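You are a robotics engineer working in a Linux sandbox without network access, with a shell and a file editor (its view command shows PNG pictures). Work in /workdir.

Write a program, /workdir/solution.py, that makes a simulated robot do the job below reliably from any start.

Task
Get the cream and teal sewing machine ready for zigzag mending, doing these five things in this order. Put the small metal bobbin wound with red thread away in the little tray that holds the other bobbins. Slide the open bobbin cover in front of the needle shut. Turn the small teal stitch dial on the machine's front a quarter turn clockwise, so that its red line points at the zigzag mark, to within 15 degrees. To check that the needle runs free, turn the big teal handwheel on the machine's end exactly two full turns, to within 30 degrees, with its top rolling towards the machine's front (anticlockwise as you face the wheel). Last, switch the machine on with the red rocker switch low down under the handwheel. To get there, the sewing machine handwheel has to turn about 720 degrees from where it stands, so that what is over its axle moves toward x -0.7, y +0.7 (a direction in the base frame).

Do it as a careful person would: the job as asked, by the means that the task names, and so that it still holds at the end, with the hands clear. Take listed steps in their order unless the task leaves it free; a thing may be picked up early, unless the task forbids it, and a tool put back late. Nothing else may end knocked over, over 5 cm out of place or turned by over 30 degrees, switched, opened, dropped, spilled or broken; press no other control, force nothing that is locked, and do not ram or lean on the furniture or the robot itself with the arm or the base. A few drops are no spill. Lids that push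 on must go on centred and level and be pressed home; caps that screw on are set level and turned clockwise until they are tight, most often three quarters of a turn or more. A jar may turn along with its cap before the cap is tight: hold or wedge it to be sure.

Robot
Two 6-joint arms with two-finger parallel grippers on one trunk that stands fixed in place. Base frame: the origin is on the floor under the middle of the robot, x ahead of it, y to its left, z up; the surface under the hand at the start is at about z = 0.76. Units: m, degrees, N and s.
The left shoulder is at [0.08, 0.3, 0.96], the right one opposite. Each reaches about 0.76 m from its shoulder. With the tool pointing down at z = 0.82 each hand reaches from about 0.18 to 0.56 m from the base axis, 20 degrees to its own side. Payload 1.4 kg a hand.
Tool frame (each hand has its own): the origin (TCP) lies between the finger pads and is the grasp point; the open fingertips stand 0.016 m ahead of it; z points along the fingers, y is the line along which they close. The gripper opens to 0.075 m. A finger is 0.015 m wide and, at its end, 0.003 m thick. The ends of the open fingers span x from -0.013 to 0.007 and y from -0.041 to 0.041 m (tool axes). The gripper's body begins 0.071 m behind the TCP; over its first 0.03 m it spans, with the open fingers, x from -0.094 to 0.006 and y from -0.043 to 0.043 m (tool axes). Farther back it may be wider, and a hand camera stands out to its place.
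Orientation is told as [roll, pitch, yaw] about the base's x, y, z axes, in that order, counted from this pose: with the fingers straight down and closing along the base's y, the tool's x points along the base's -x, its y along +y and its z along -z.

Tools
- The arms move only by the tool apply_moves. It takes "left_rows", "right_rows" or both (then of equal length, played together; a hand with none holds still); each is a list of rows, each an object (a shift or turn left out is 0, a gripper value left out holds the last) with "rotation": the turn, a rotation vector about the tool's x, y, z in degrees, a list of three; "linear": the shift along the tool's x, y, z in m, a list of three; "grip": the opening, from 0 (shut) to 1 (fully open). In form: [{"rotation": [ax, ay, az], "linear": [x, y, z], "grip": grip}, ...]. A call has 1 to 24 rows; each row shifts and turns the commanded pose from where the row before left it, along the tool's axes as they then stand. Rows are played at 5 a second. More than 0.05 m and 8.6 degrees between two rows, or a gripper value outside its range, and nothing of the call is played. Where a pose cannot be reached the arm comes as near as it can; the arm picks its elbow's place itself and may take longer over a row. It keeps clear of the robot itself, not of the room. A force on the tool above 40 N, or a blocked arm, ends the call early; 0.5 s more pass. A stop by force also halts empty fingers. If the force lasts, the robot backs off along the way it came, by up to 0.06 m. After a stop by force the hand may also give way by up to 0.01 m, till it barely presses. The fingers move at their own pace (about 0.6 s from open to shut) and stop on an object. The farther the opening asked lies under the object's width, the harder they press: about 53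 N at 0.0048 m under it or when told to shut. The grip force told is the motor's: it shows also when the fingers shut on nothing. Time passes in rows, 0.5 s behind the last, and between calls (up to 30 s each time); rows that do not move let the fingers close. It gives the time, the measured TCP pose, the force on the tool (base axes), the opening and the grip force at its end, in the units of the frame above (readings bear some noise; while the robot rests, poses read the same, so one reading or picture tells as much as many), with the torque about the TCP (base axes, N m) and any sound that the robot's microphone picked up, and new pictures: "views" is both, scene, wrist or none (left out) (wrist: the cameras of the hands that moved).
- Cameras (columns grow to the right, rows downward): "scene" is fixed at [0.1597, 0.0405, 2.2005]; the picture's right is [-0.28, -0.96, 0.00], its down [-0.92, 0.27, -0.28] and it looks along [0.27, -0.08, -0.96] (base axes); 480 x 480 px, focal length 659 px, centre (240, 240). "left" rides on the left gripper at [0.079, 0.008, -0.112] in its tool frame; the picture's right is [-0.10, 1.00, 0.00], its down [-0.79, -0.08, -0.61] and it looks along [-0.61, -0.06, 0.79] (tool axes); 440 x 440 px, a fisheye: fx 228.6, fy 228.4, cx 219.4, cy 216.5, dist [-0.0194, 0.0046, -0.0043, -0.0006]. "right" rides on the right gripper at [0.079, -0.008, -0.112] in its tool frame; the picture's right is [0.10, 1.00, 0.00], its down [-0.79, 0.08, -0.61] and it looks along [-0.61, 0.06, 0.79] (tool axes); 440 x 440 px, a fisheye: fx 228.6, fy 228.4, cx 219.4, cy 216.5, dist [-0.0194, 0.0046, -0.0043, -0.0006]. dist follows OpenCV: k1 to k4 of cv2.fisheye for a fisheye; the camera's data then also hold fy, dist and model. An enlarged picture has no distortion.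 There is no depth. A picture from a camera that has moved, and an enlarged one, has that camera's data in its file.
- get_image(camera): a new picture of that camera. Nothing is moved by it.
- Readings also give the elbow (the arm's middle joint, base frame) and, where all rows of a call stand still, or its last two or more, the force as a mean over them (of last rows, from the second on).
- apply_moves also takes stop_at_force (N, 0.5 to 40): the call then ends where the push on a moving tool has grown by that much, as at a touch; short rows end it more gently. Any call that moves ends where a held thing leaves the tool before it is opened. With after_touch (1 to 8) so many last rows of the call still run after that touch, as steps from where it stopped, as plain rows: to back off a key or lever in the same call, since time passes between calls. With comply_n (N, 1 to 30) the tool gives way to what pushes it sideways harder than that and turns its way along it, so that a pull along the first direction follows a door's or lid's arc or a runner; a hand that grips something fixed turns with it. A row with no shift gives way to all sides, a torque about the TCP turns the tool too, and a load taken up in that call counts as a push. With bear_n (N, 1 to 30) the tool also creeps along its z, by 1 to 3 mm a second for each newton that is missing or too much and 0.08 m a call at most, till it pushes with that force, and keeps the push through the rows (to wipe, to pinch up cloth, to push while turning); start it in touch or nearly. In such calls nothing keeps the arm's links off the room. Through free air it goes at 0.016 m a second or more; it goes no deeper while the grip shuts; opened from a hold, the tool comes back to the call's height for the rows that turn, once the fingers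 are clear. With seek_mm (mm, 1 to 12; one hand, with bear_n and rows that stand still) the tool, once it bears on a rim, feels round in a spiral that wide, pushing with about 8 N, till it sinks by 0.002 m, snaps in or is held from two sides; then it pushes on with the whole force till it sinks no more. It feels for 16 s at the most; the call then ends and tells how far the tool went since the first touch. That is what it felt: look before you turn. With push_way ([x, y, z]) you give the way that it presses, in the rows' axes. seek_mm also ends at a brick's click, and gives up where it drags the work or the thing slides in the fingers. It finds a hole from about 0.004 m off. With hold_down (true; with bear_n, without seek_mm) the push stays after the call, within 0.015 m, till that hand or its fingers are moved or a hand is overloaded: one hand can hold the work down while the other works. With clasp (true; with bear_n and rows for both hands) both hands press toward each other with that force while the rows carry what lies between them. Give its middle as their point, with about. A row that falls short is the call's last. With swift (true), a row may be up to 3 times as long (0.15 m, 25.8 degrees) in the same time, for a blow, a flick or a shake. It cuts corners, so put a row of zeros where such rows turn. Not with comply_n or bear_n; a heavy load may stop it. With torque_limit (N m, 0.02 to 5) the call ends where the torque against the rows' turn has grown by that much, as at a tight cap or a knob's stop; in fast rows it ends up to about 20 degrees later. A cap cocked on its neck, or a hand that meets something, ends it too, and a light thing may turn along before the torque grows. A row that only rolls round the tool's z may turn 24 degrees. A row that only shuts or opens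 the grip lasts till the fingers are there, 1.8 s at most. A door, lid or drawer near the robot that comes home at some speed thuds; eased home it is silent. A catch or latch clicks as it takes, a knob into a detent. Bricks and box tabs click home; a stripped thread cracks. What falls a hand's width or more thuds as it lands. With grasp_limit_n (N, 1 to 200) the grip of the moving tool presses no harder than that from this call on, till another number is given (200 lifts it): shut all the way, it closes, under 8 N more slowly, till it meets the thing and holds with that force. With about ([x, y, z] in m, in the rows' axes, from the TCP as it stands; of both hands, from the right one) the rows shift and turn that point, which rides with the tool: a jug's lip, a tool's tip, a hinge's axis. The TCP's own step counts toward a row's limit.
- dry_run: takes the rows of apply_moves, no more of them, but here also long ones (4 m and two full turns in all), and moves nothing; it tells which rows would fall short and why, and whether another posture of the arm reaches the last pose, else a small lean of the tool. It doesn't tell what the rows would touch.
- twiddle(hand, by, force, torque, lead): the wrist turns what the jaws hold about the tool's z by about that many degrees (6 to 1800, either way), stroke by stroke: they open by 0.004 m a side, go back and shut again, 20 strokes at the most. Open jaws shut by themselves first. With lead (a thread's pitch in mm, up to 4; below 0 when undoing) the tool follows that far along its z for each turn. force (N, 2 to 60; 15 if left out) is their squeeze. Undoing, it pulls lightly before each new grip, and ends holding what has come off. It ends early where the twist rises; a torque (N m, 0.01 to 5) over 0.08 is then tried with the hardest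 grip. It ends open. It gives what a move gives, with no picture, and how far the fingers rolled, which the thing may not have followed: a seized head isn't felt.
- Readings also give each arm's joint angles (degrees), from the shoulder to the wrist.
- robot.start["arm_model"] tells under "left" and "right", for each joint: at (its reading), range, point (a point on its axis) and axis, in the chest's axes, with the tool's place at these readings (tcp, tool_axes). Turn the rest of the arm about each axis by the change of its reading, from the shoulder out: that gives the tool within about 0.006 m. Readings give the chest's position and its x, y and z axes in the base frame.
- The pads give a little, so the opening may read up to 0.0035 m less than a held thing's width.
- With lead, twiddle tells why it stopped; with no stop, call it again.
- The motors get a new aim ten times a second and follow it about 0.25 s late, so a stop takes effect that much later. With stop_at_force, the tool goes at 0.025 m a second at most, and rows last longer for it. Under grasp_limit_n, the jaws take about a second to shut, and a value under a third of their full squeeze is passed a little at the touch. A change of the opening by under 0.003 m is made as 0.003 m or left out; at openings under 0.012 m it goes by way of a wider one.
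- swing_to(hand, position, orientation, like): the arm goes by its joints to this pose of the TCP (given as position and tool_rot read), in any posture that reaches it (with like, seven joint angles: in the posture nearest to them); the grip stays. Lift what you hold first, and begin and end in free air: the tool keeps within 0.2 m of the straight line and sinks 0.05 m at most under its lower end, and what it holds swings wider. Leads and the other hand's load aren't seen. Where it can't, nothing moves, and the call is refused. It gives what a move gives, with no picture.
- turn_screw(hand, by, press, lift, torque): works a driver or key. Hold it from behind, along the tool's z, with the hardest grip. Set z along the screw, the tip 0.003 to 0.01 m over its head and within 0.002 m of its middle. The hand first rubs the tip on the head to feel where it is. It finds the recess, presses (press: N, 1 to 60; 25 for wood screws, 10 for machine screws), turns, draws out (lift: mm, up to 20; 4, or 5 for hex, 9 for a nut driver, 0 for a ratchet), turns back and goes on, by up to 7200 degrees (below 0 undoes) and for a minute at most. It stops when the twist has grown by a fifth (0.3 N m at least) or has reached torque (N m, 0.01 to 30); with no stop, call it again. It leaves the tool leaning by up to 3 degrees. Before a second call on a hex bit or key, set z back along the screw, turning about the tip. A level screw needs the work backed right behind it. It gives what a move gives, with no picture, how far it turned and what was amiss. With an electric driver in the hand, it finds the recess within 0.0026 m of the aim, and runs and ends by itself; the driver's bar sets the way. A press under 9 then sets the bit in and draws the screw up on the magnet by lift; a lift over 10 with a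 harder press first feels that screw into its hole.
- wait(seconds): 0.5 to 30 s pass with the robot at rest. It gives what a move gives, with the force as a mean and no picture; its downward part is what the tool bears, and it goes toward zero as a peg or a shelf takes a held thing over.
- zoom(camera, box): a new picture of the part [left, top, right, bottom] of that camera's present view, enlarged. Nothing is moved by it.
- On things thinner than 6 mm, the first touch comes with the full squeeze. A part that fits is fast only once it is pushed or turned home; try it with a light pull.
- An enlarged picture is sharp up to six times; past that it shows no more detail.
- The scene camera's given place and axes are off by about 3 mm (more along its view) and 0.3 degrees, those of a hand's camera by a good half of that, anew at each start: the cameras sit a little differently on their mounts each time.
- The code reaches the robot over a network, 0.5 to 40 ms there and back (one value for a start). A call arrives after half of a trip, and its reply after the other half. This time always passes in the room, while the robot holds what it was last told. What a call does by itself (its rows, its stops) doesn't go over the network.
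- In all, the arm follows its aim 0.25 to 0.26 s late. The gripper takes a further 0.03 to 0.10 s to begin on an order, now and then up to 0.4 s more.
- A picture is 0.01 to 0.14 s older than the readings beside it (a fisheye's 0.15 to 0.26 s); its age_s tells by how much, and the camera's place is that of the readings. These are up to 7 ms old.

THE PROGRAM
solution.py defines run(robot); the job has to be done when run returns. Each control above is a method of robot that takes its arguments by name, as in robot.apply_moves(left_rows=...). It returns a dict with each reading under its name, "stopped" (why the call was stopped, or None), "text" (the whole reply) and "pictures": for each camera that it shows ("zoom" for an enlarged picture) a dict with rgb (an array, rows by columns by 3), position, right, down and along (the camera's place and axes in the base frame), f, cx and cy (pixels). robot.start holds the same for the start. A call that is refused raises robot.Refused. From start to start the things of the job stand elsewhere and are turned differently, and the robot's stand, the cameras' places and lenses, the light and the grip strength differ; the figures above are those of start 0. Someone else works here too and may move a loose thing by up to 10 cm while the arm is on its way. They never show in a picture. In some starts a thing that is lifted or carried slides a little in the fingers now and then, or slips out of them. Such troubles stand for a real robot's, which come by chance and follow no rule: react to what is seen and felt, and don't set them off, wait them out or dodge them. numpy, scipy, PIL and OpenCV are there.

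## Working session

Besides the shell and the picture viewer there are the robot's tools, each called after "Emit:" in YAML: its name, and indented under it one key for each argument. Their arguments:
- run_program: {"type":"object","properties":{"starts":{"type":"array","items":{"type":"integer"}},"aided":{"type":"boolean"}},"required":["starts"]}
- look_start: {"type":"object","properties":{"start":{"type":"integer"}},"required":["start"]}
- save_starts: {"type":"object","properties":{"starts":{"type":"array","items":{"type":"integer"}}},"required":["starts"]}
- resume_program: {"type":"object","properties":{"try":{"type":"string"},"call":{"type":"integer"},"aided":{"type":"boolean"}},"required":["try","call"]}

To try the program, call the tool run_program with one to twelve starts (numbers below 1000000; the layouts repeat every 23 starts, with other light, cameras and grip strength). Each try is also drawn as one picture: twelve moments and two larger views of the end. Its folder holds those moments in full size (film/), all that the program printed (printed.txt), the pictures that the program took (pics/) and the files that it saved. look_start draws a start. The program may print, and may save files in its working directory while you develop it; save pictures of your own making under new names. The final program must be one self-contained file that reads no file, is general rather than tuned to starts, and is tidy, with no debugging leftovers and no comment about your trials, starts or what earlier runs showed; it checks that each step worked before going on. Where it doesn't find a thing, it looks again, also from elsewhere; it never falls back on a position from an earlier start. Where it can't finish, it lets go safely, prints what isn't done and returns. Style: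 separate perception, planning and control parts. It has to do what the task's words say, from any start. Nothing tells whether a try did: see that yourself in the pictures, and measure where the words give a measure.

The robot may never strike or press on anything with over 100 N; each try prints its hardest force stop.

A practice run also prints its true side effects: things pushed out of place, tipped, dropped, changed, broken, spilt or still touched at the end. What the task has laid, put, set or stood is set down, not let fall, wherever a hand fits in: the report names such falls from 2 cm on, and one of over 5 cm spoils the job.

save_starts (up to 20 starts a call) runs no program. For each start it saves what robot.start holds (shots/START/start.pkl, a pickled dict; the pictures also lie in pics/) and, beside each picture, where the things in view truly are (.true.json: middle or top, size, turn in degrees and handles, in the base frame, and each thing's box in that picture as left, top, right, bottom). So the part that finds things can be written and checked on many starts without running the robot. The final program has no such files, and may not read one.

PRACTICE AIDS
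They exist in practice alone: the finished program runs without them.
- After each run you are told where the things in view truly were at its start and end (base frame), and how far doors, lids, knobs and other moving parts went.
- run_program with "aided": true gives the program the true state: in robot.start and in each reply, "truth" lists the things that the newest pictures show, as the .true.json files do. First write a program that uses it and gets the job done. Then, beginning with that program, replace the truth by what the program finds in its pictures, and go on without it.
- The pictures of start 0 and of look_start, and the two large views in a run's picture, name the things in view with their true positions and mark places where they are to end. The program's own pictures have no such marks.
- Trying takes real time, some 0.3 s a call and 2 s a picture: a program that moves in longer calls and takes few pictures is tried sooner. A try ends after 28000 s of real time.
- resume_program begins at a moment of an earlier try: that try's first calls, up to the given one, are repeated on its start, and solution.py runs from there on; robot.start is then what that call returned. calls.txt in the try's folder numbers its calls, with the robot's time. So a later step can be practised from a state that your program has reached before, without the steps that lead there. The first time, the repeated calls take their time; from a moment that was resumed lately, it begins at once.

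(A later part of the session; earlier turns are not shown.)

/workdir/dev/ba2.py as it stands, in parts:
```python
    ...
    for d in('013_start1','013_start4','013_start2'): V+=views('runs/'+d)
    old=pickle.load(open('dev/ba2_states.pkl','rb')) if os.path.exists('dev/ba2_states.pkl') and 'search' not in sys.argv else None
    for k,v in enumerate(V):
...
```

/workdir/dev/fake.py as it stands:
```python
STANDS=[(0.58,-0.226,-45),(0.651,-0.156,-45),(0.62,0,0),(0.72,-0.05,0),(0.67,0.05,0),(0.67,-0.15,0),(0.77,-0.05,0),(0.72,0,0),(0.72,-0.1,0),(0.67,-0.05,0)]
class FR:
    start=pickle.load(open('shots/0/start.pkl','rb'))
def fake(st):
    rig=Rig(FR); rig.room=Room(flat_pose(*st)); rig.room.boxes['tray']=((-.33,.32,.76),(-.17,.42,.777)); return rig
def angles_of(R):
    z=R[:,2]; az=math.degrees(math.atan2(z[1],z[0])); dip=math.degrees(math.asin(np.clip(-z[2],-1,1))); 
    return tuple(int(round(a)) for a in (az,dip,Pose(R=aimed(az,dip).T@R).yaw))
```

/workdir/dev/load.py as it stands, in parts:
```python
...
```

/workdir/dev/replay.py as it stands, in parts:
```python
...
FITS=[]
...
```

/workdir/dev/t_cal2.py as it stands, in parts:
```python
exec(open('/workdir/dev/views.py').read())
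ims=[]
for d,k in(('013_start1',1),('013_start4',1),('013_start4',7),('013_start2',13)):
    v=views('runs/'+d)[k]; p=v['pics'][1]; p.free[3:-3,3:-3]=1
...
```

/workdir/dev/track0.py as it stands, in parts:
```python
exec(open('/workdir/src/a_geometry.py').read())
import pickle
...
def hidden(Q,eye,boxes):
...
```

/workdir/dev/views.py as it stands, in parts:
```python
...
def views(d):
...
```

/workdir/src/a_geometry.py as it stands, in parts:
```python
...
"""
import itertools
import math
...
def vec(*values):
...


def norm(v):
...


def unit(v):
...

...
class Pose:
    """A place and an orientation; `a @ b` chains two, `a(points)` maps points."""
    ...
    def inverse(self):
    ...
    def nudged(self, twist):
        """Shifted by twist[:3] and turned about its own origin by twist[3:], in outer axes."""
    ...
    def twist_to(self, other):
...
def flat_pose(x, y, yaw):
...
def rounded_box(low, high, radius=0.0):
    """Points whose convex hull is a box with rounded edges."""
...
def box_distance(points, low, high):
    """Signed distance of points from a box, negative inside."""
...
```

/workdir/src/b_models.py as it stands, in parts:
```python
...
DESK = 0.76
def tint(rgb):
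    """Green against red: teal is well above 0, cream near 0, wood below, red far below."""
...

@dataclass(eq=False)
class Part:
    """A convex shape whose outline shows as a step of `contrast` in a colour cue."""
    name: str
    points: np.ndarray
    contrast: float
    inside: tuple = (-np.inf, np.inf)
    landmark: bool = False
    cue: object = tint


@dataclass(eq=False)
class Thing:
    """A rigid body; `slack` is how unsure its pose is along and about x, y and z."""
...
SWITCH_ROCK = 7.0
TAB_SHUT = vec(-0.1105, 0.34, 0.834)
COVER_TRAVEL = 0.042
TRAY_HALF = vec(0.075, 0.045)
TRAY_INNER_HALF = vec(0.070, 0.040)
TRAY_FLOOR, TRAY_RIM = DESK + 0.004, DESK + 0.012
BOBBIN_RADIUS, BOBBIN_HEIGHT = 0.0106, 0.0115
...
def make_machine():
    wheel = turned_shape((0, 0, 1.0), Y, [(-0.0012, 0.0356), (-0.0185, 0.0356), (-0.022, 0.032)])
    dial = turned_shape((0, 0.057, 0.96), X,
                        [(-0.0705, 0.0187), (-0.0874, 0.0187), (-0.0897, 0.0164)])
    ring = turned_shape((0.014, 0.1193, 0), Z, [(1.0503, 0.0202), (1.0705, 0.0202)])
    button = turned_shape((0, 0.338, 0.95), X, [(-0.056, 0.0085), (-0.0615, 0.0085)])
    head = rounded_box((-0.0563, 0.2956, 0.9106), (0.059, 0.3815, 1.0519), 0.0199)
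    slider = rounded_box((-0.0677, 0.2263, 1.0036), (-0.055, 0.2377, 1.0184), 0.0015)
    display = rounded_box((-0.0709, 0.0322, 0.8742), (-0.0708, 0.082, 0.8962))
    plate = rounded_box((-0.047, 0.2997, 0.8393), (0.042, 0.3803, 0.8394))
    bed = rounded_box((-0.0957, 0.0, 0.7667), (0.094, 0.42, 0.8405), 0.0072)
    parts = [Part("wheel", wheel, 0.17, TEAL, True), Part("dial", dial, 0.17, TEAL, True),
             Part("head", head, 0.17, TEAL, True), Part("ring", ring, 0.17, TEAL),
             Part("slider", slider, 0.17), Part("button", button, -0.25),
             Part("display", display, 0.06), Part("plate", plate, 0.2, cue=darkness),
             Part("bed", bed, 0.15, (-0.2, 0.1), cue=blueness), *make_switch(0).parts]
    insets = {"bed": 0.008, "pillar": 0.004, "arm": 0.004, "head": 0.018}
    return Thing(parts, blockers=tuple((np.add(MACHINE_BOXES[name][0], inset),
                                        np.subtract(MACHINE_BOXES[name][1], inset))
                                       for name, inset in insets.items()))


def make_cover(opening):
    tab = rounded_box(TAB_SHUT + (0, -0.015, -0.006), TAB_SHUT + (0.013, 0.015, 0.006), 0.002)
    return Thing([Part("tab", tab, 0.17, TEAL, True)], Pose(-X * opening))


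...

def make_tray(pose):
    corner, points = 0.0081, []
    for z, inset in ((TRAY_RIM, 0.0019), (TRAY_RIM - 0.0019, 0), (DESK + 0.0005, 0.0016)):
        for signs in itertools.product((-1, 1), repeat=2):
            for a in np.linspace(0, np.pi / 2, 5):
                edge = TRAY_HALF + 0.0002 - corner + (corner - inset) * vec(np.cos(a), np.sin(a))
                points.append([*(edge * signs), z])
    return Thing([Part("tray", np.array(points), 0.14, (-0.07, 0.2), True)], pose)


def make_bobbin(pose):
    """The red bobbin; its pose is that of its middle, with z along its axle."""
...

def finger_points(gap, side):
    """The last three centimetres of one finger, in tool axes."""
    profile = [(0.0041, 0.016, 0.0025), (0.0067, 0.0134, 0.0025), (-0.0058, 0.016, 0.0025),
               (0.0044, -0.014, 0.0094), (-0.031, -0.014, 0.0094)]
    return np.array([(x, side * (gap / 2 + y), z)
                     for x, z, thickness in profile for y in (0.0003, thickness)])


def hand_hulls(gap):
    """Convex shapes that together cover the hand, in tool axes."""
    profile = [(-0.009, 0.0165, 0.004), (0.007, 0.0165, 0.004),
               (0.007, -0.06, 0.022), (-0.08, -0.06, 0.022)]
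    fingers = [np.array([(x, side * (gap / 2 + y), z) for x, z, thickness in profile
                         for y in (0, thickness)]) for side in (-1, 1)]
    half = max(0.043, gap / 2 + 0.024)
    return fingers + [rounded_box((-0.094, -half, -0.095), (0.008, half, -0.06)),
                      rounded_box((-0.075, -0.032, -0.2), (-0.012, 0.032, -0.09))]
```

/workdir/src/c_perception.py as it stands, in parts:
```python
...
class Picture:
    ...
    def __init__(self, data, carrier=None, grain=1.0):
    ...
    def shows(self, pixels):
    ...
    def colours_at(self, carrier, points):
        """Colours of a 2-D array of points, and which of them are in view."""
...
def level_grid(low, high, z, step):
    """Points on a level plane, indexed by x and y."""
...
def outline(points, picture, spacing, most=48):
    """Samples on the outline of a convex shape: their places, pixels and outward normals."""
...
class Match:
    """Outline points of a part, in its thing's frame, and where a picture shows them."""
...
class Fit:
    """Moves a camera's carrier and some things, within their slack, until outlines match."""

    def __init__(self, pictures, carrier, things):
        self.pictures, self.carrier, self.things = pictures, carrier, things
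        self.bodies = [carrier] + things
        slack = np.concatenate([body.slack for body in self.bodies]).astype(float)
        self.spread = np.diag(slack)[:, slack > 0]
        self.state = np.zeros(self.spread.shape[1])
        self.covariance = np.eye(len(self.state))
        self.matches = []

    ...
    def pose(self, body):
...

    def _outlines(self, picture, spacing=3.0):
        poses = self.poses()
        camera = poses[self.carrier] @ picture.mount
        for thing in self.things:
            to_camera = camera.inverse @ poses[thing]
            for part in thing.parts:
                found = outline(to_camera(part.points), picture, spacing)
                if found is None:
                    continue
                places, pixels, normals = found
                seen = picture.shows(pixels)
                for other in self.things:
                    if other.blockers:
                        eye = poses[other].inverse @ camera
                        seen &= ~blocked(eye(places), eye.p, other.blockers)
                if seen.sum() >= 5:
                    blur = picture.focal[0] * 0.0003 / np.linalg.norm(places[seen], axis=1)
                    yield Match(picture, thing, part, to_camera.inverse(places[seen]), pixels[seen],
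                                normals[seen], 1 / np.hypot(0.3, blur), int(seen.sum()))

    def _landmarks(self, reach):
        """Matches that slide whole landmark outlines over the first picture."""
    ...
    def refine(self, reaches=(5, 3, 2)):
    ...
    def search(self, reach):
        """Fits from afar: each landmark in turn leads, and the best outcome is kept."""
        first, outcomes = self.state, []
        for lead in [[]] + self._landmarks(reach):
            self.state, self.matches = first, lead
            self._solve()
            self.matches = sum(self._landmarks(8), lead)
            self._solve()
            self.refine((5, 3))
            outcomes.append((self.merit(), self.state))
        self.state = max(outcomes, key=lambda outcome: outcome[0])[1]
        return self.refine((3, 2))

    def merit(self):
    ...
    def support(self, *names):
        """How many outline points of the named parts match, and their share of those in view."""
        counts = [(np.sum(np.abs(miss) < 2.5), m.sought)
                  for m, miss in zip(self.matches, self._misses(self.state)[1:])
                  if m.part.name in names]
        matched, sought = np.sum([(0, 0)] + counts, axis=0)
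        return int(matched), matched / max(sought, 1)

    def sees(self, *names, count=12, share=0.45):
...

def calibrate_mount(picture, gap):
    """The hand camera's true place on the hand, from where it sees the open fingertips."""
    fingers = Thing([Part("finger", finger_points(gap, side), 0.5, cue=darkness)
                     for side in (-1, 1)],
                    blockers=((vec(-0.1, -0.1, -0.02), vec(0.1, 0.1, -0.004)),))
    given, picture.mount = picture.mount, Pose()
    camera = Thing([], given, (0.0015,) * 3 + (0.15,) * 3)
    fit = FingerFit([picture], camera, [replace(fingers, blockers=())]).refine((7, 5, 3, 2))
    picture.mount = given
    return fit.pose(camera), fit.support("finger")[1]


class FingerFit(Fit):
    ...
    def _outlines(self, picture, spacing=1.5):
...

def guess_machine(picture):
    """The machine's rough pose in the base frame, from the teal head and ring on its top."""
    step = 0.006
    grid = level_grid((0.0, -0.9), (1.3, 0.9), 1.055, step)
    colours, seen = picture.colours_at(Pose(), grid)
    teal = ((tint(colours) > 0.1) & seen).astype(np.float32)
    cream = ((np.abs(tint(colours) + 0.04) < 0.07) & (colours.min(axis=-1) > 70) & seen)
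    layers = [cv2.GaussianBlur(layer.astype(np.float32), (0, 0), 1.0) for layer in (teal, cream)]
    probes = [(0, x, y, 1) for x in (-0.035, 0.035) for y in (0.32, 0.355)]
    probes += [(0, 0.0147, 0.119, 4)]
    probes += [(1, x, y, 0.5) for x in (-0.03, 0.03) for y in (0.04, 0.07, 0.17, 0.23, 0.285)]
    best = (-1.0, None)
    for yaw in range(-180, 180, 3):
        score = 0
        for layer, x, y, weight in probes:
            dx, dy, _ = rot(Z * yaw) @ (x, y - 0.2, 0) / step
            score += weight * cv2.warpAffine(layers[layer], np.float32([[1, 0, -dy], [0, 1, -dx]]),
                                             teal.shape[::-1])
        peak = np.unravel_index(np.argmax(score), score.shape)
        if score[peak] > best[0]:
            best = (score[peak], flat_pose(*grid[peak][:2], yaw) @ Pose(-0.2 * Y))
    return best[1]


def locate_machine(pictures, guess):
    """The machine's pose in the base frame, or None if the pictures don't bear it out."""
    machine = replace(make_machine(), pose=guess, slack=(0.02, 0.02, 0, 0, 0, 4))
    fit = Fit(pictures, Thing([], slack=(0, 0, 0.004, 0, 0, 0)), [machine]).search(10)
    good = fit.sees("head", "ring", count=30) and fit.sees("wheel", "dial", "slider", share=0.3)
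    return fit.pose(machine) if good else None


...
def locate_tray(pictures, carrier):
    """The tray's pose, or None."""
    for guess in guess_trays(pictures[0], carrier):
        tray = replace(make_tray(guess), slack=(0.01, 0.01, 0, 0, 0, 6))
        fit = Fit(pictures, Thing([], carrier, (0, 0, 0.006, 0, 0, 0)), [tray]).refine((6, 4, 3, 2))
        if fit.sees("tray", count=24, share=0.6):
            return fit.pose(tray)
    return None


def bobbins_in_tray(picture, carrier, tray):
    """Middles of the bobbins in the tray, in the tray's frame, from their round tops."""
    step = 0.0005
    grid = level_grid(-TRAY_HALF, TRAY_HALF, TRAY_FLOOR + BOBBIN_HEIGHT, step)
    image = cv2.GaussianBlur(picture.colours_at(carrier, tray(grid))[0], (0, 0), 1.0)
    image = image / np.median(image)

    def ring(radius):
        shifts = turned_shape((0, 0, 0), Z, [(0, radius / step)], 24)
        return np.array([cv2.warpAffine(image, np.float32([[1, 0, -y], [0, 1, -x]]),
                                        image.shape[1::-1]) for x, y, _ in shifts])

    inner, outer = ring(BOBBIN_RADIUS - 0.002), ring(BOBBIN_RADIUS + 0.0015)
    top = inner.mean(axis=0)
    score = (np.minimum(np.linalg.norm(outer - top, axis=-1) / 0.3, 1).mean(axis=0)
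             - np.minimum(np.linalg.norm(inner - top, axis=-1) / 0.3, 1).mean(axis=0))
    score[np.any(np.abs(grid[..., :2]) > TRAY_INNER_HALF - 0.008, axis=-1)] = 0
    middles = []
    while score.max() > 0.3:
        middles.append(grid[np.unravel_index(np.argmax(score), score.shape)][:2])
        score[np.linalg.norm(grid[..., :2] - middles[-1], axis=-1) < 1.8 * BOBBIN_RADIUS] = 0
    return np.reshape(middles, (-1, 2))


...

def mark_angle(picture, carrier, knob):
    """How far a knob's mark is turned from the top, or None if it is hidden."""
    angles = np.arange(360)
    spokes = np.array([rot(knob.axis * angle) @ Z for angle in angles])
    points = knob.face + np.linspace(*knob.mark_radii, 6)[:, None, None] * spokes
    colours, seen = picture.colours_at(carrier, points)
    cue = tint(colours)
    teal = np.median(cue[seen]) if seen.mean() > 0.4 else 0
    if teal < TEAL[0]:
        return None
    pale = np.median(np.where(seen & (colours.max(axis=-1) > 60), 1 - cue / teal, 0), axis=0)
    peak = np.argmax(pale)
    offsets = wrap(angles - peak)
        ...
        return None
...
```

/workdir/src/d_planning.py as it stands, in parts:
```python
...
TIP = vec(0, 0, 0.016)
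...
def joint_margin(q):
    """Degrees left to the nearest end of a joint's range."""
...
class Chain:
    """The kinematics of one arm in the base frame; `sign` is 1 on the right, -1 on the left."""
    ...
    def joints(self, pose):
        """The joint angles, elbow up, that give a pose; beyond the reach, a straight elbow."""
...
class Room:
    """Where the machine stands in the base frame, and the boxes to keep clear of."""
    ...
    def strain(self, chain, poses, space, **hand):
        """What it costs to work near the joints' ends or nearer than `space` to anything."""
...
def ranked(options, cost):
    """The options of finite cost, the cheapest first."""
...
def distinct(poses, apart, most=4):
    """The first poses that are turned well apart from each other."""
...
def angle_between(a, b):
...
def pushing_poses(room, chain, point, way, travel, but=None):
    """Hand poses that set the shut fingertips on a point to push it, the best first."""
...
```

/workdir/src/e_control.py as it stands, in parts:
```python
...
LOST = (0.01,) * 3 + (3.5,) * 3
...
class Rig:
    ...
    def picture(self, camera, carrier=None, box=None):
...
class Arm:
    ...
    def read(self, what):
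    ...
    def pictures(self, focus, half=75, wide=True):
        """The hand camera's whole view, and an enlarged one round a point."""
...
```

View /workdir/view/a.png

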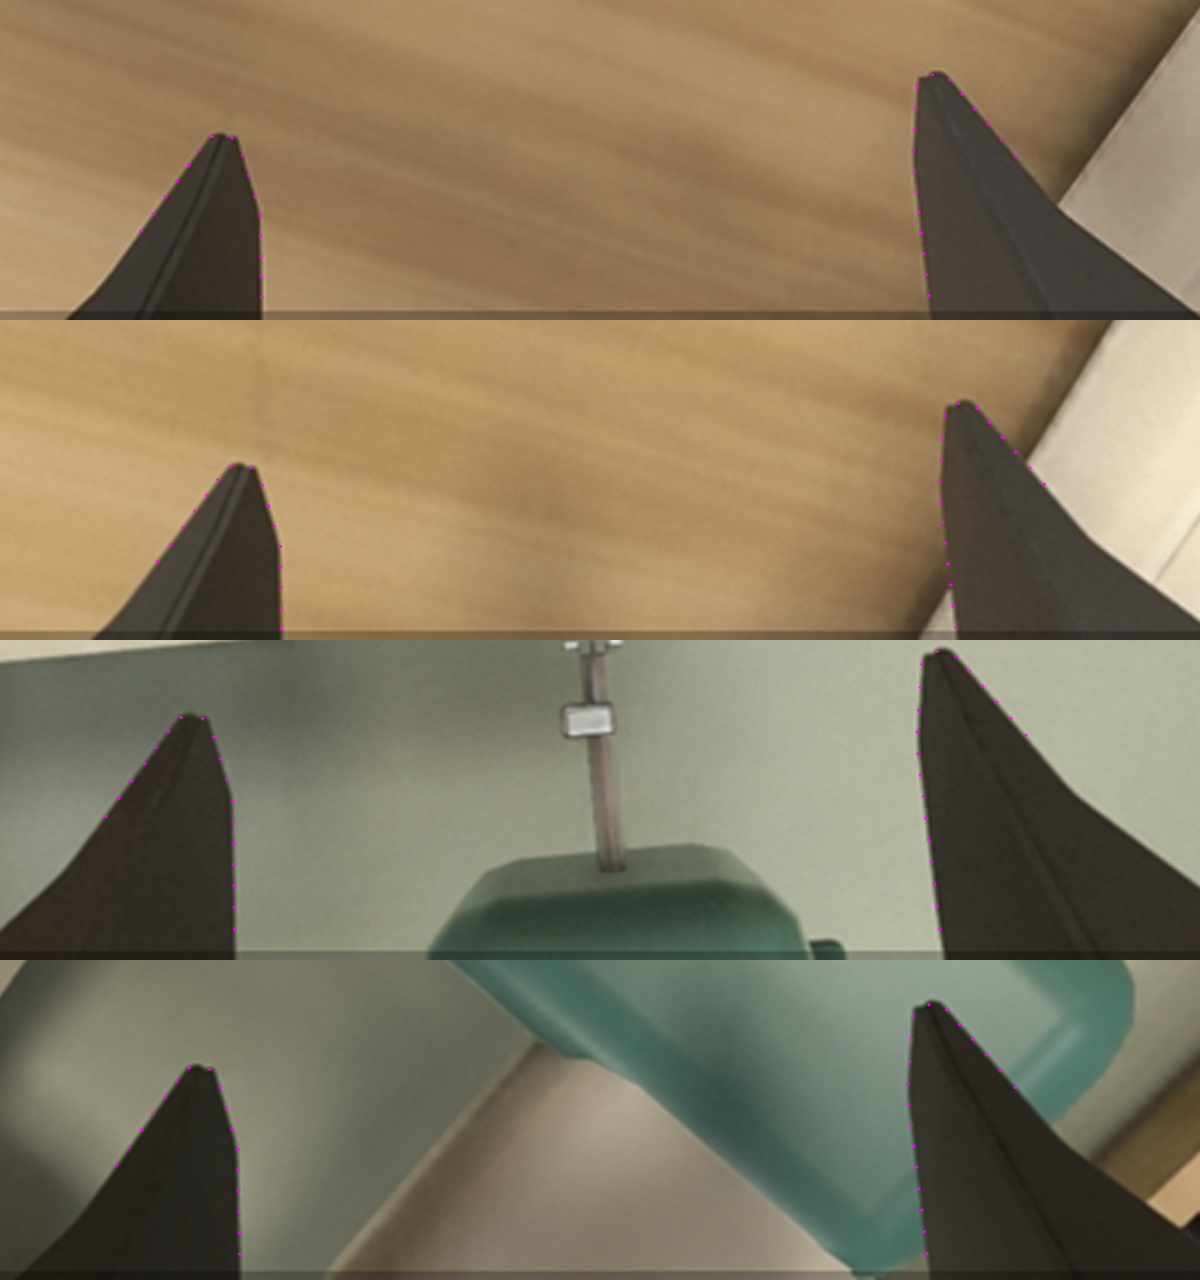

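```bash
cd /workdir; python - <<'E'
s=open('src/b_models.py').read()
s=s.replace('''    """A convex shape whose outline shows as a step of `contrast` in a colour cue."""''','''    """A convex shape whose outline, within `zone`, shows as a step of `contrast` in a cue."""''')
s=s.replace('''    cue: object = tint
''','''    cue: object = tint
    zone: tuple = ((-np.inf,) * 3, (np.inf,) * 3)
''')
a=s.index('def finger_points'); b=s.index('def hand_hulls')
s=s[:a]+'''def make_fingers(gap):
    """The ends of both fingers, in tool axes."""
    profile = [(0.0041, 0.016, 0.0025), (0.0067, 0.0134, 0.0025), (-0.0058, 0.016, 0.0025),
               (0.0044, -0.014, 0.0094), (-0.031, -0.014, 0.0094)]
    shapes = [np.array([(x, side * (gap / 2 + y), z) for x, z, thickness in profile
                        for y in (0.0003, thickness)]) for side in (-1, 1)]
    zone = ((-0.02, -0.1, -0.004), (0.1, 0.1, 0.1))
    return Thing([Part("finger", shape, 0.5, cue=darkness, zone=zone) for shape in shapes])


'''+s[b:]
open('src/b_models.py','w').write(s)

s=open('src/c_perception.py').read()
s=s.replace('''                seen = picture.shows(pixels)
                for other''','''                points = to_camera.inverse(places)
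                seen = picture.shows(pixels) & (box_distance(points, *part.zone) < 0)
                for other''').replace("yield Match(picture, thing, part, to_camera.inverse(places[seen]), pixels[seen],","yield Match(picture, thing, part, points[seen], pixels[seen],")
a=s.index('def calibrate_mount'); b=s.index('def guess_machine')
s=s[:a]+'''def mount_error(picture, gap):
    """How the hand camera truly sits against its data, from where it sees the fingertips."""
    view = copy.copy(picture)
    view.mount = Pose()
    camera = Thing([], picture.mount, (0.0015,) * 3 + (0.15,) * 3)
    fit = Fit([view], camera, [make_fingers(gap)], spacing=1.5).refine((7, 5, 3, 2))
    return fit.pose(camera) @ picture.mount.inverse if fit.sees("finger", share=0.7) else Pose()


'''+s[b:]
s=s.replace('''    def __init__(self, pictures, carrier, things):
        self.pictures, self.carrier, self.things = pictures, carrier, things
''','''    def __init__(self, pictures, carrier, things, spacing=3.0):
        self.pictures, self.carrier, self.things, self.spacing = pictures, carrier, things, spacing
''').replace("def _outlines(self, picture, spacing=3.0):","def _outlines(self, picture):").replace("outline(to_camera(part.points), picture, spacing)","outline(to_camera(part.points), picture, self.spacing)")
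s=s.replace('''    good = fit.sees("head", "ring", count=30) and fit.sees("wheel", "dial", "slider", share=0.3)''','''    good = fit.sees("head", "ring", count=20) and fit.sees("wheel", "dial", "slider", count=20)''')
a=s.index('def bobbins_in_tray'); b=s.index('def mark_angle')
s=s[:a]+'''def free_spot(picture, carrier, tray):
    """The place in the tray's frame that is farthest from any edge in it, and how far."""
    step = 0.0005
    grid = level_grid(-TRAY_INNER_HALF, TRAY_INNER_HALF, TRAY_FLOOR + BOBBIN_HEIGHT / 2, step)
    colours, seen = picture.colours_at(carrier, tray(grid))
    image = cv2.GaussianBlur(np.log(colours + 10), (0, 0), 1.5)
    slope = np.hypot(*np.gradient(image, axis=(0, 1))).max(axis=-1)
    plain = np.pad(seen & (slope < 0.025), 1).astype(np.uint8)
    room = cv2.distanceTransform(plain, cv2.DIST_L2, 5)[1:-1, 1:-1] * step
    return grid[room > room.max() - 0.001].mean(axis=0) * (1, 1, 0), float(room.max())


def red_spots(picture, carrier, height):
    """Places, at a height, of red patches no larger than the bobbin, with their areas."""
    camera = carrier @ picture.mount
    red = (tint(cv2.GaussianBlur(picture.rgb, (0, 0), 0.7)) < -0.33) & (picture.free > 0)
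    count, _, stats, middles = cv2.connectedComponentsWithStats(red.astype(np.uint8))
    for k in range(1, count):
        ray = camera.R @ picture.ray(middles[k] + 0.5)
        if ray[2] > -0.15:
            continue
        distance = (height - camera.p[2]) / ray[2]
        scale = distance / picture.focal[0]
        if stats[k, 4] * scale ** 2 > 6e-6 and max(stats[k, 2:4]) * scale < 0.034:
            yield camera.p + distance * ray, stats[k, 4] * scale ** 2


def locate_bobbin(pictures, carrier, near, within):
    """The middle of the red bobbin standing upright about as high as a place, or None."""
    eye, best = (carrier @ pictures[0].mount).p, (0.0, None)
    for spot, _ in itertools.chain(*(red_spots(view, carrier, near[2]) for view in pictures)):
        away = (spot - eye) * (1, 1, 0)
        as_side = spot + unit(away) * 0.8 * BOBBIN_RADIUS
        as_hole = spot - away * BOBBIN_HEIGHT / 2 / (eye[2] - near[2])
        for guess in (as_side, as_hole) if norm(spot - near) < within else ():
            bobbin = replace(make_bobbin(Pose(guess)), slack=(0.004, 0.004, 0.0015, 0, 0, 0))
            fit = Fit(pictures, Thing([], carrier), [bobbin], spacing=2.0).refine((4, 3, 2))
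            if fit.sees("flange", "thread", "hole", count=20, share=0.3) and fit.merit() > best[0]:
                best = (fit.merit(), fit.pose(bobbin).p)
    return best[1]


'''+s[b:]
open('src/c_perception.py','w').write(s)
s=open('src/a_geometry.py').read().replace("import itertools","import copy\nimport itertools"); open('src/a_geometry.py','w').write(s)
E
cat > dev/t_desk.py <<'E'
exec(open('/workdir/dev/views.py').read())
V=[]
for d in('013_start1','013_start4','013_start2'): V+=views('runs/'+d)
ST=pickle.load(open('dev/ba2_states.pkl','rb')); ims=[]
for k,v in enumerate(V):
    if v['cam']=='scene' or k%17>12: continue
    true=v['pose'].nudged(ST[k]*LOST); t=time.time()
    cover=replace(make_cover(.03),slack=(.015,0,0,0,0,0))
    f=Fit(v['pics'],Thing([],v['pose'],LOST),[make_machine(),cover]).search(34); hand=f.pose(f.carrier)
    names=[p.name for p in make_machine().parts]+['tab']
    P=v['B'] if k%17<4 else vec(-.25,.37,.77) if k%17<7 else TAB_SHUT-.042*X
    line_=f"{k} err {((hand(true.inverse(P))-P)*1e3).round(1)} {norm(true.twist_to(hand)[3:]):.1f} sup {f.support(*names)[0]} {f.support(*names)[1]:.2f} cov {-f.pose(cover).p[0]*1e3:.1f}"
    FITS.clear(); b=locate_bobbin(v['pics'],true,vec(-.24,.3,.766),.3)
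    line_+=f" bob {None if b is None else ((b-v['B'])*1e3).round(1)} {[ (x.support('flange','thread','hole')[0],round(x.support('flange','thread','hole')[1],2)) for x in sorted(FITS,key=lambda x:-x.merit())[:1]]} n{len(FITS)}"
    if k%17<7:
        tr=locate_tray(v['pics'],hand); 
        line_+=f" tray {tr and (((tr.p-[-.25,.37,0])*1e3).round(1),round(tr.yaw,1))}"
        if tr and k%17>3: sp,r=free_spot(v['pics'][1],hand,tr); line_+=f" spot {(sp*1e3).round(1)} {r*1e3:.1f}"
    print(line_,round(time.time()-t,1))
E
python dev/t_desk.py | sed 's/np.float64//g'
```

```text
1 err [ 0.4  0.  -1.4] 0.4 sup 99 0.93 cov 42.5 bob [ 0.  -0.1 -1.6] [(108, (0.59))] n6 tray (array([ 1.7, -0.2,  0. ]), -0.0) 0.5
2 err [-0.9 -1.2  0.9] 0.4 sup 44 0.90 cov 30.0 bob [-0.9  0.   0.6] [(152, (0.74))] n8 tray (array([-1.6, -1.4,  0. ]), 0.5) 0.6
3 err [ 0.8 -0.2 -0.5] 0.1 sup 105 0.91 cov 41.8 bob [-0.9  0.3  0.8] [(148, (0.73))] n8 tray (array([ 2. , -0.2,  0. ]), 0.0) 0.6
4 err [0.7 0.3 0.5] 0.8 sup 35 0.95 cov 41.0 bob [-0.8  1.1  0.5] [(33, (0.72))] n2 tray (array([0.9, 0.3, 0. ]), 0.2) spot [-14.4 -12.3   0. ] 18.6 0.4
5 err [-0.8  0.6  1.8] 0.3 sup 48 0.89 cov 41.1 bob [-0.1  0.1 -0.8] [(128, (0.72))] n6 tray (array([-0.7,  0.6,  0. ]), -0.0) spot [-14.6 -13.2   0. ] 18.6 0.4
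6 err [ 1.6 -0.5  1. ] 1.0 sup 14 0.78 cov 30.0 bob [ 1.7 -0.2 -2.5] [(54, (0.72))] n4 tray (array([ 1.7, -0.4,  0. ]), 0.6) spot [-16.2 -14.8   0. ] 18.3 0.3
7 err [-0.  -0.   0.3] 0.1 sup 261 0.79 cov 41.1 bob [-1.4  0.5  0.6] [(70, (0.75))] n4 0.4
8 err [-2.  -0.3  0.1] 1.7 sup 158 0.48 cov 44.0 bob None [] n0 0.3
9 err [0.  0.1 0.3] 0.1 sup 188 0.86 cov 41.7 bob [ 0.5 -0.7 -3.4] [(42, (0.56))] n2 0.2
10 err [-0.1 -0.   0.1] 0.0 sup 208 0.86 cov 42.0 bob [ 0.2 -0.4 -2.9] [(38, (0.56))] n2 0.3
11 err [ 0.2 -0.   0.1] 0.1 sup 242 0.91 cov 41.5 bob [-0.7  0.1 -0.1] [(62, (0.67))] n4 0.4
12 err [0.5 0.4 0.6] 0.4 sup 213 0.87 cov 40.6 bob [ 0.3 -1.3 -1.6] [(50, (0.72))] n2 0.2
18 err [ 0.8 -0.  -0.6] 0.2 sup 100 0.87 cov 41.8 bob [-0.7  0.3  0.8] [(120, (0.65))] n6 tray (array([2.7, 0.7, 0. ]), -0.1) 0.5
19 err [-0.   0.2  0.5] 0.3 sup 91 0.92 cov 41.1 bob [-0.5  0.1  0.2] [(141, (0.68))] n8 tray (array([1.4, 1.1, 0. ]), -0.3) 0.6
20 err [ 0.8  0.2 -0.2] 0.1 sup 66 0.92 cov 41.4 bob [-1.2  0.3  0.5] [(155, (0.78))] n8 tray (array([4.9, 1.2, 0. ]), 0.4) 0.6
21 err [-0.4 -0.8 -0.3] 0.3 sup 56 0.82 cov 30.0 bob [ 0.7  0.2 -1.1] [(35, (0.71))] n2 tray (array([-0.4, -0.9,  0. ]), 0.2) spot [-16.7 -14.3   0. ] 18.3 0.4
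22 err [-1.7  0.1  2.8] 0.7 sup 55 0.98 cov 39.9 bob [-0.4  0.7  0.1] [(117, (0.76))] n6 tray (array([-1.2,  0.1,  0. ]), -0.1) spot [-16.5 -13.6   0. ] 18.4 0.5
23 err [-4.8 -0.6  6.5] 1.5 sup 33 0.82 cov 30.0 bob [-0.2  0.7  0.1] [(53, (0.74))] n4 tray (array([-3.7,  0. ,  0. ]), -0.6) spot [-13.8 -15.4   0. ] 18.1 0.3
24 err [ 0.5  0.  -0. ] 0.1 sup 260 0.78 cov 41.8 bob [-1.9  1.5  1.1] [(62, (0.74))] n2 0.4
25 err [-0.1 -0.1  0. ] 0.1 sup 199 0.61 cov 42.1 bob None [] n0 0.4
26 err [ 0.1  0.2 -0.1] 0.1 sup 233 0.90 cov 41.9 bob [ 0.1  0.2 -1.7] [(50, (0.66))] n4 0.3
27 err [0.1 0.  0.3] 0.2 sup 225 0.86 cov 41.5 bob [-0.6  0.5  0.4] [(53, (0.68))] n4 0.3
28 err [ 1.  -0.3  0.2] 0.2 sup 238 0.88 cov 40.2 bob [-1.9 -0.1  1.7] [(79, (0.72))] n4 0.4
29 err [0.8 0.3 0.4] 0.3 sup 250 0.81 cov 40.4 bob [-0.4  0.5 -0.1] [(48, (0.75))] n2 0.3
35 err [ 0.4 -0.3 -0.9] 0.2 sup 69 0.86 cov 41.9 bob [-0.1  0.2 -0.9] [(113, (0.61))] n6 tray (array([ 0.6, -0.7,  0. ]), 0.1) 0.5
36 err [-1.4 -1.1  1.9] 0.6 sup 43 0.88 cov 30.0 bob [ 0.2  0.2 -1. ] [(151, (0.74))] n8 tray (array([-2.1, -1.9,  0. ]), 0.4) 0.5
37 err [ 0.7 -0.4  1.2] 0.8 sup 63 0.70 cov 40.0 bob [-0.1  0.1 -0.5] [(150, (0.73))] n8 tray (array([-0.6, -0.9,  0. ]), 0.0) 0.6
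38 err [5.2 3.1 3.8] 2.5 sup 35 0.95 cov 34.3 bob [-0.5  1.   0.7] [(69, (0.77))] n6 tray (array([5.6, 3.2, 0. ]), 0.2) spot [-14.5 -13.7   0. ] 18.6 0.5
39 err [-0.6  0.6  2. ] 0.3 sup 47 0.90 cov 40.4 bob [ 0.3 -0.2 -1.6] [(127, (0.71))] n6 tray (array([-0.5,  0.5,  0. ]), -0.1) spot [-15.1 -12.4   0. ] 18.5 0.5
40 err [-2.4 -0.7  0.8] 0.5 sup 13 0.72 cov 30.0 bob [ 0.9 -0.1 -1.7] [(83, (0.7))] n4 tray (array([-2.3, -0.7,  0. ]), 0.3) spot [-16.9 -14.2   0. ] 18.2 0.3
41 err [-0.4 -0.2 -0.1] 0.1 sup 224 0.69 cov 43.4 bob [-0.6  0.2  0.1] [(67, (0.7))] n2 0.3
42 err [-0.  -0.1 -0. ] 0.1 sup 156 0.56 cov 42.6 bob [ 0.7 -0.4 -1.3] [(75, (0.74))] n2 0.2
43 err [ 0.1 -0.1  0.2] 0.1 sup 195 0.84 cov 41.7 bob [ 0.2 -0.5 -3.2] [(41, (0.56))] n2 0.2
44 err [ 0.2 -0.1  0.3] 0.2 sup 217 0.89 cov 41.5 bob [ 0.1 -0.2 -1.4] [(47, (0.59))] n2 0.3
45 err [ 0.2 -0.5  0.8] 0.4 sup 200 0.84 cov 40.7 bob [-0.5  0.1 -0.1] [(64, (0.65))] n2 0.3
46 err [ 0.8  0.  -0.1] 0.1 sup 240 0.83 cov 41.1 bob None [] n0 0.3
```

```bash
cd /workdir; python - <<'E'
s=open('src/c_perception.py').read()
s=s.replace('''        """Fits from afar: each landmark in turn leads, and the best outcome is kept."""
        first, outcomes = self.state, []
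        for lead in [[]] + self._landmarks(reach):''','''        """Fits from afar, led by no landmark, by each and by all, and keeps the best outcome."""
        first, outcomes, leads = self.state, [], self._landmarks(reach)
        for lead in [[], *leads, sum(leads, [])]:''')
s=s.replace('''        """How many outline points of the named parts match, and their share of those in view."""''','''        """How many outline points of the named parts, or of all, match, and what share that is."""''')
s=s.replace("                  if m.part.name in names]","                  if m.part.name in names or not names]")
s=s.replace('''    """The middle of the red bobbin standing upright about as high as a place, or None."""
    eye, best = (carrier @ pictures[0].mount).p, (0.0, None)
''','''    """The foot of the red bobbin, if it stands upright within a distance of a place."""
    rise = Z * BOBBIN_HEIGHT / 2
    eye, near, best = (carrier @ pictures[0].mount).p, near + rise, (0.0, None)
''').replace("best = (fit.merit(), fit.pose(bobbin).p)","best = (fit.merit(), fit.pose(bobbin).p - rise)")
s=s.replace('''def mark_angle''','''def locate_toppled_bobbin(picture, carrier, near, within):
    """The desk under a red patch as large as the thread of a bobbin on its side, or None."""
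    spots = [spot for spot, area in red_spots(picture, carrier, DESK + 1.3 * BOBBIN_RADIUS)
             if 6e-5 < area < 3e-4 and norm(spot - near) < within]
    return vec(*min(spots, key=lambda spot: norm(spot - near))[:2], DESK) if spots else None


def display_lit(picture, carrier):
    """Whether the display shows a figure, or None if it is hidden."""
    y, z = np.meshgrid(*np.linspace(DISPLAY[0] + 0.002, DISPLAY[1] - 0.002, 60).T[1:])
    colours, seen = picture.colours_at(carrier, np.dstack([np.full_like(y, DISPLAY[0][0]), y, z]))
    brightness = colours.mean(axis=-1)
    print('display', np.percentile(brightness, [1, 3, 10, 50]), seen.mean())
    return bool(np.percentile(brightness, 2) < 0.65 * np.median(brightness)) if seen.all() else None


def mark_angle''')
open('src/c_perception.py','w').write(s)

s=open('src/b_models.py').read()
s=s.replace("    display = rounded_box((-0.0709, 0.0322, 0.8742), (-0.0708, 0.082, 0.8962))\n","").replace('Part("display", display, 0.06), Part("plate", plate, 0.2, cue=darkness),','Part("display", rounded_box(*DISPLAY), 0.06), Part("plate", plate, 0.2, cue=darkness),')
s=s.replace("TAB_SHUT =","DISPLAY = vec(-0.0709, 0.0322, 0.8742), vec(-0.0708, 0.082, 0.8962)\nTAB_SHUT =")
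s=s.replace('''def make_cover(opening):''','''def make_cover(opening, slack):''').replace('''Pose(-X * opening))''','''Pose(-X * opening), (slack, 0, 0, 0, 0, 0))''')
s=s.replace('''def make_tray(pose):''','''def make_tray(pose, slack):''').replace('''    return Thing([Part("tray", np.array(points), 0.14, (-0.07, 0.2), True)], pose)''','''    return Thing([Part("tray", np.array(points), 0.14, (-0.07, 0.2), True)], pose,
                 (slack, slack, 0, 0, 0, 500 * slack))''')
open('src/b_models.py','w').write(s)
s=open('src/c_perception.py').read()
s=s.replace("tray = replace(make_tray(guess), slack=(0.01, 0.01, 0, 0, 0, 6))","tray = make_tray(guess, 0.01)")
open('src/c_perception.py','w').write(s)

s=open('src/d_planning.py').read()
s=s.replace('''    "wall":''','''    "small things": ((-0.47, -0.05, DESK), (-0.09, 0.7, DESK + 0.017)),
    "wall":''')
s=s.replace('''@dataclass(eq=False)
class KnobGrip''','''def pinch_at(foot, R):
    """The tool pose that has a small thing between the pads, the fingertips just off its floor."""
    lowest = min((R @ (TIP + X * x))[2] for x in (-0.006, 0.006))
    return Pose(vec(*(foot - R @ Z * 0.01)[:2], foot[2] + 0.002 - lowest), R)


def pinching_axes(room, chain, foot, goal, tray, gap):
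    """Tool axes for carrying the bobbin upright from its foot to a goal, the best first."""
    tips = [TIP + (x, side * (gap / 2 + 0.004), 0) for x in (-0.01, 0.008) for side in (-1, 1)]

    def cost(pose):
        stages = [pinch_at(place + Z * up, pose.R) for place in (foot, goal) for up in (0, 0.06)]
        beyond = np.abs(tray.inverse(stages[0](tips)))[:, :2] - TRAY_HALF
        cramped = max(0, 1 - beyond.max(axis=1).min() / 0.008)
        return (0.5 * angle_between(pose.R @ Z, -Z) + 40 * cramped
                + room.strain(chain, stages, 0.025, gap=gap, tips=False, but="small things"))

    turns = itertools.product(range(-120, 151, 10), range(40, 91, 5))
    poses = ranked([Pose(R=R) for R in itertools.starmap(aimed, turns)], cost)
    return [pose.R for pose in distinct(poses, 15)]


@dataclass(eq=False)
class KnobGrip''')
open('src/d_planning.py','w').write(s)
E
cat > dev/t_plan2.py <<'E'
exec(open('/workdir/dev/load.py').read()); exec(open('dev/fake.py').read())
tray=flat_pose(-.25,.37,0); goal=vec(-.266,.356,.764)
for st in STANDS:
    room=Room(flat_pose(*st)); out=[]
    for foot in((-.22,.23),(-.25,.30),(-.15,.22),(-.33,.25),(-.24,.14),(-.15,.38)):
        L=pinching_axes(room,Chain(-1),vec(*foot,.76),goal,tray,.038)
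        out.append(L and (angles_of(L[0])[:2],round(min(joint_margin(Chain(-1).joints(room.station@pinch_at(p,L[0]))) for p in(vec(*foot,.76),goal))),len(L)))
    P=TAB_SHUT-X*.042
    print(st,out,[angles_of(p.R) for p in pushing_poses(room,Chain(-1),P,X,.042,'cover')[:2]])
E
time python dev/t_plan2.py
```

```text
(0.58, -0.226, -45) [((40, 60), 37, 4), ((80, 50), 40, 4), ((10, 50), 39, 4), ((40, 60), 37, 4), ((40, 60), 37, 4), []] [(0, 5, 75), (0, 5, 90)]
(0.651, -0.156, -45) [((40, 45), 35, 4), ((60, 45), 30, 4), ((30, 45), 23, 3), ((40, 45), 35, 4), ((40, 45), 35, 4), []] [(10, 10, 90), (10, 5, 75)]
(0.62, 0, 0) [((-100, 90), 15, 4), ((-100, 90), 15, 4), ((0, 55), 22, 4), ((-100, 90), 15, 4), ((-100, 90), 15, 4), ((-40, 40), 27, 1)] [(-5, 20, -60), (0, 25, -75)]
(0.72, -0.05, 0) [((-100, 90), 24, 4), ((-100, 90), 24, 4), ((0, 55), 44, 4), ((-100, 90), 24, 4), ((-100, 90), 24, 4), ((-40, 40), 41, 1)] [(0, 15, 60), (0, 15, -60)]
(0.67, 0.05, 0) [((-90, 90), 18, 4), ((-90, 90), 18, 4), ((0, 55), 37, 4), ((-90, 90), 18, 4), ((-90, 90), 18, 4), ((-40, 40), 41, 1)] [(-5, 15, -60), (0, 20, 60)]
(0.67, -0.15, 0) [((-100, 90), 35, 4), ((-100, 90), 40, 4), ((0, 55), 36, 4), ((-100, 90), 40, 4), ((60, 90), 23, 4), ((-40, 40), 25, 1)] [(5, 15, 60), (5, 15, 75)]
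(0.77, -0.05, 0) [((90, 90), 19, 4), ((-100, 90), 23, 4), ((0, 55), 56, 4), ((-100, 90), 23, 4), ((80, 90), 19, 4), ((-40, 40), 51, 1)] [(5, 10, 75), (0, 15, 90)]
(0.72, 0, 0) [((-100, 90), 16, 4), ((-100, 90), 16, 4), ((0, 55), 46, 4), ((-100, 90), 16, 4), ((-100, 90), 16, 4), ((-40, 40), 46, 1)] [(0, 15, -60), (0, 15, -75)]
(0.72, -0.1, 0) [((-100, 90), 31, 4), ((-100, 90), 31, 4), ((0, 55), 45, 4), ((-100, 90), 31, 4), ((70, 90), 21, 4), ((-40, 40), 38, 1)] [(0, 15, 60), (0, 15, 75)]
(0.67, -0.05, 0) [((-100, 90), 24, 4), ((-100, 90), 24, 4), ((0, 55), 32, 4), ((-100, 90), 24, 4), ((-100, 90), 24, 4), ((-40, 40), 30, 1)] [(0, 20, 60), (0, 20, -60)]
real	0m33.171s
user	0m32.974s
sys	0m0.105s
```

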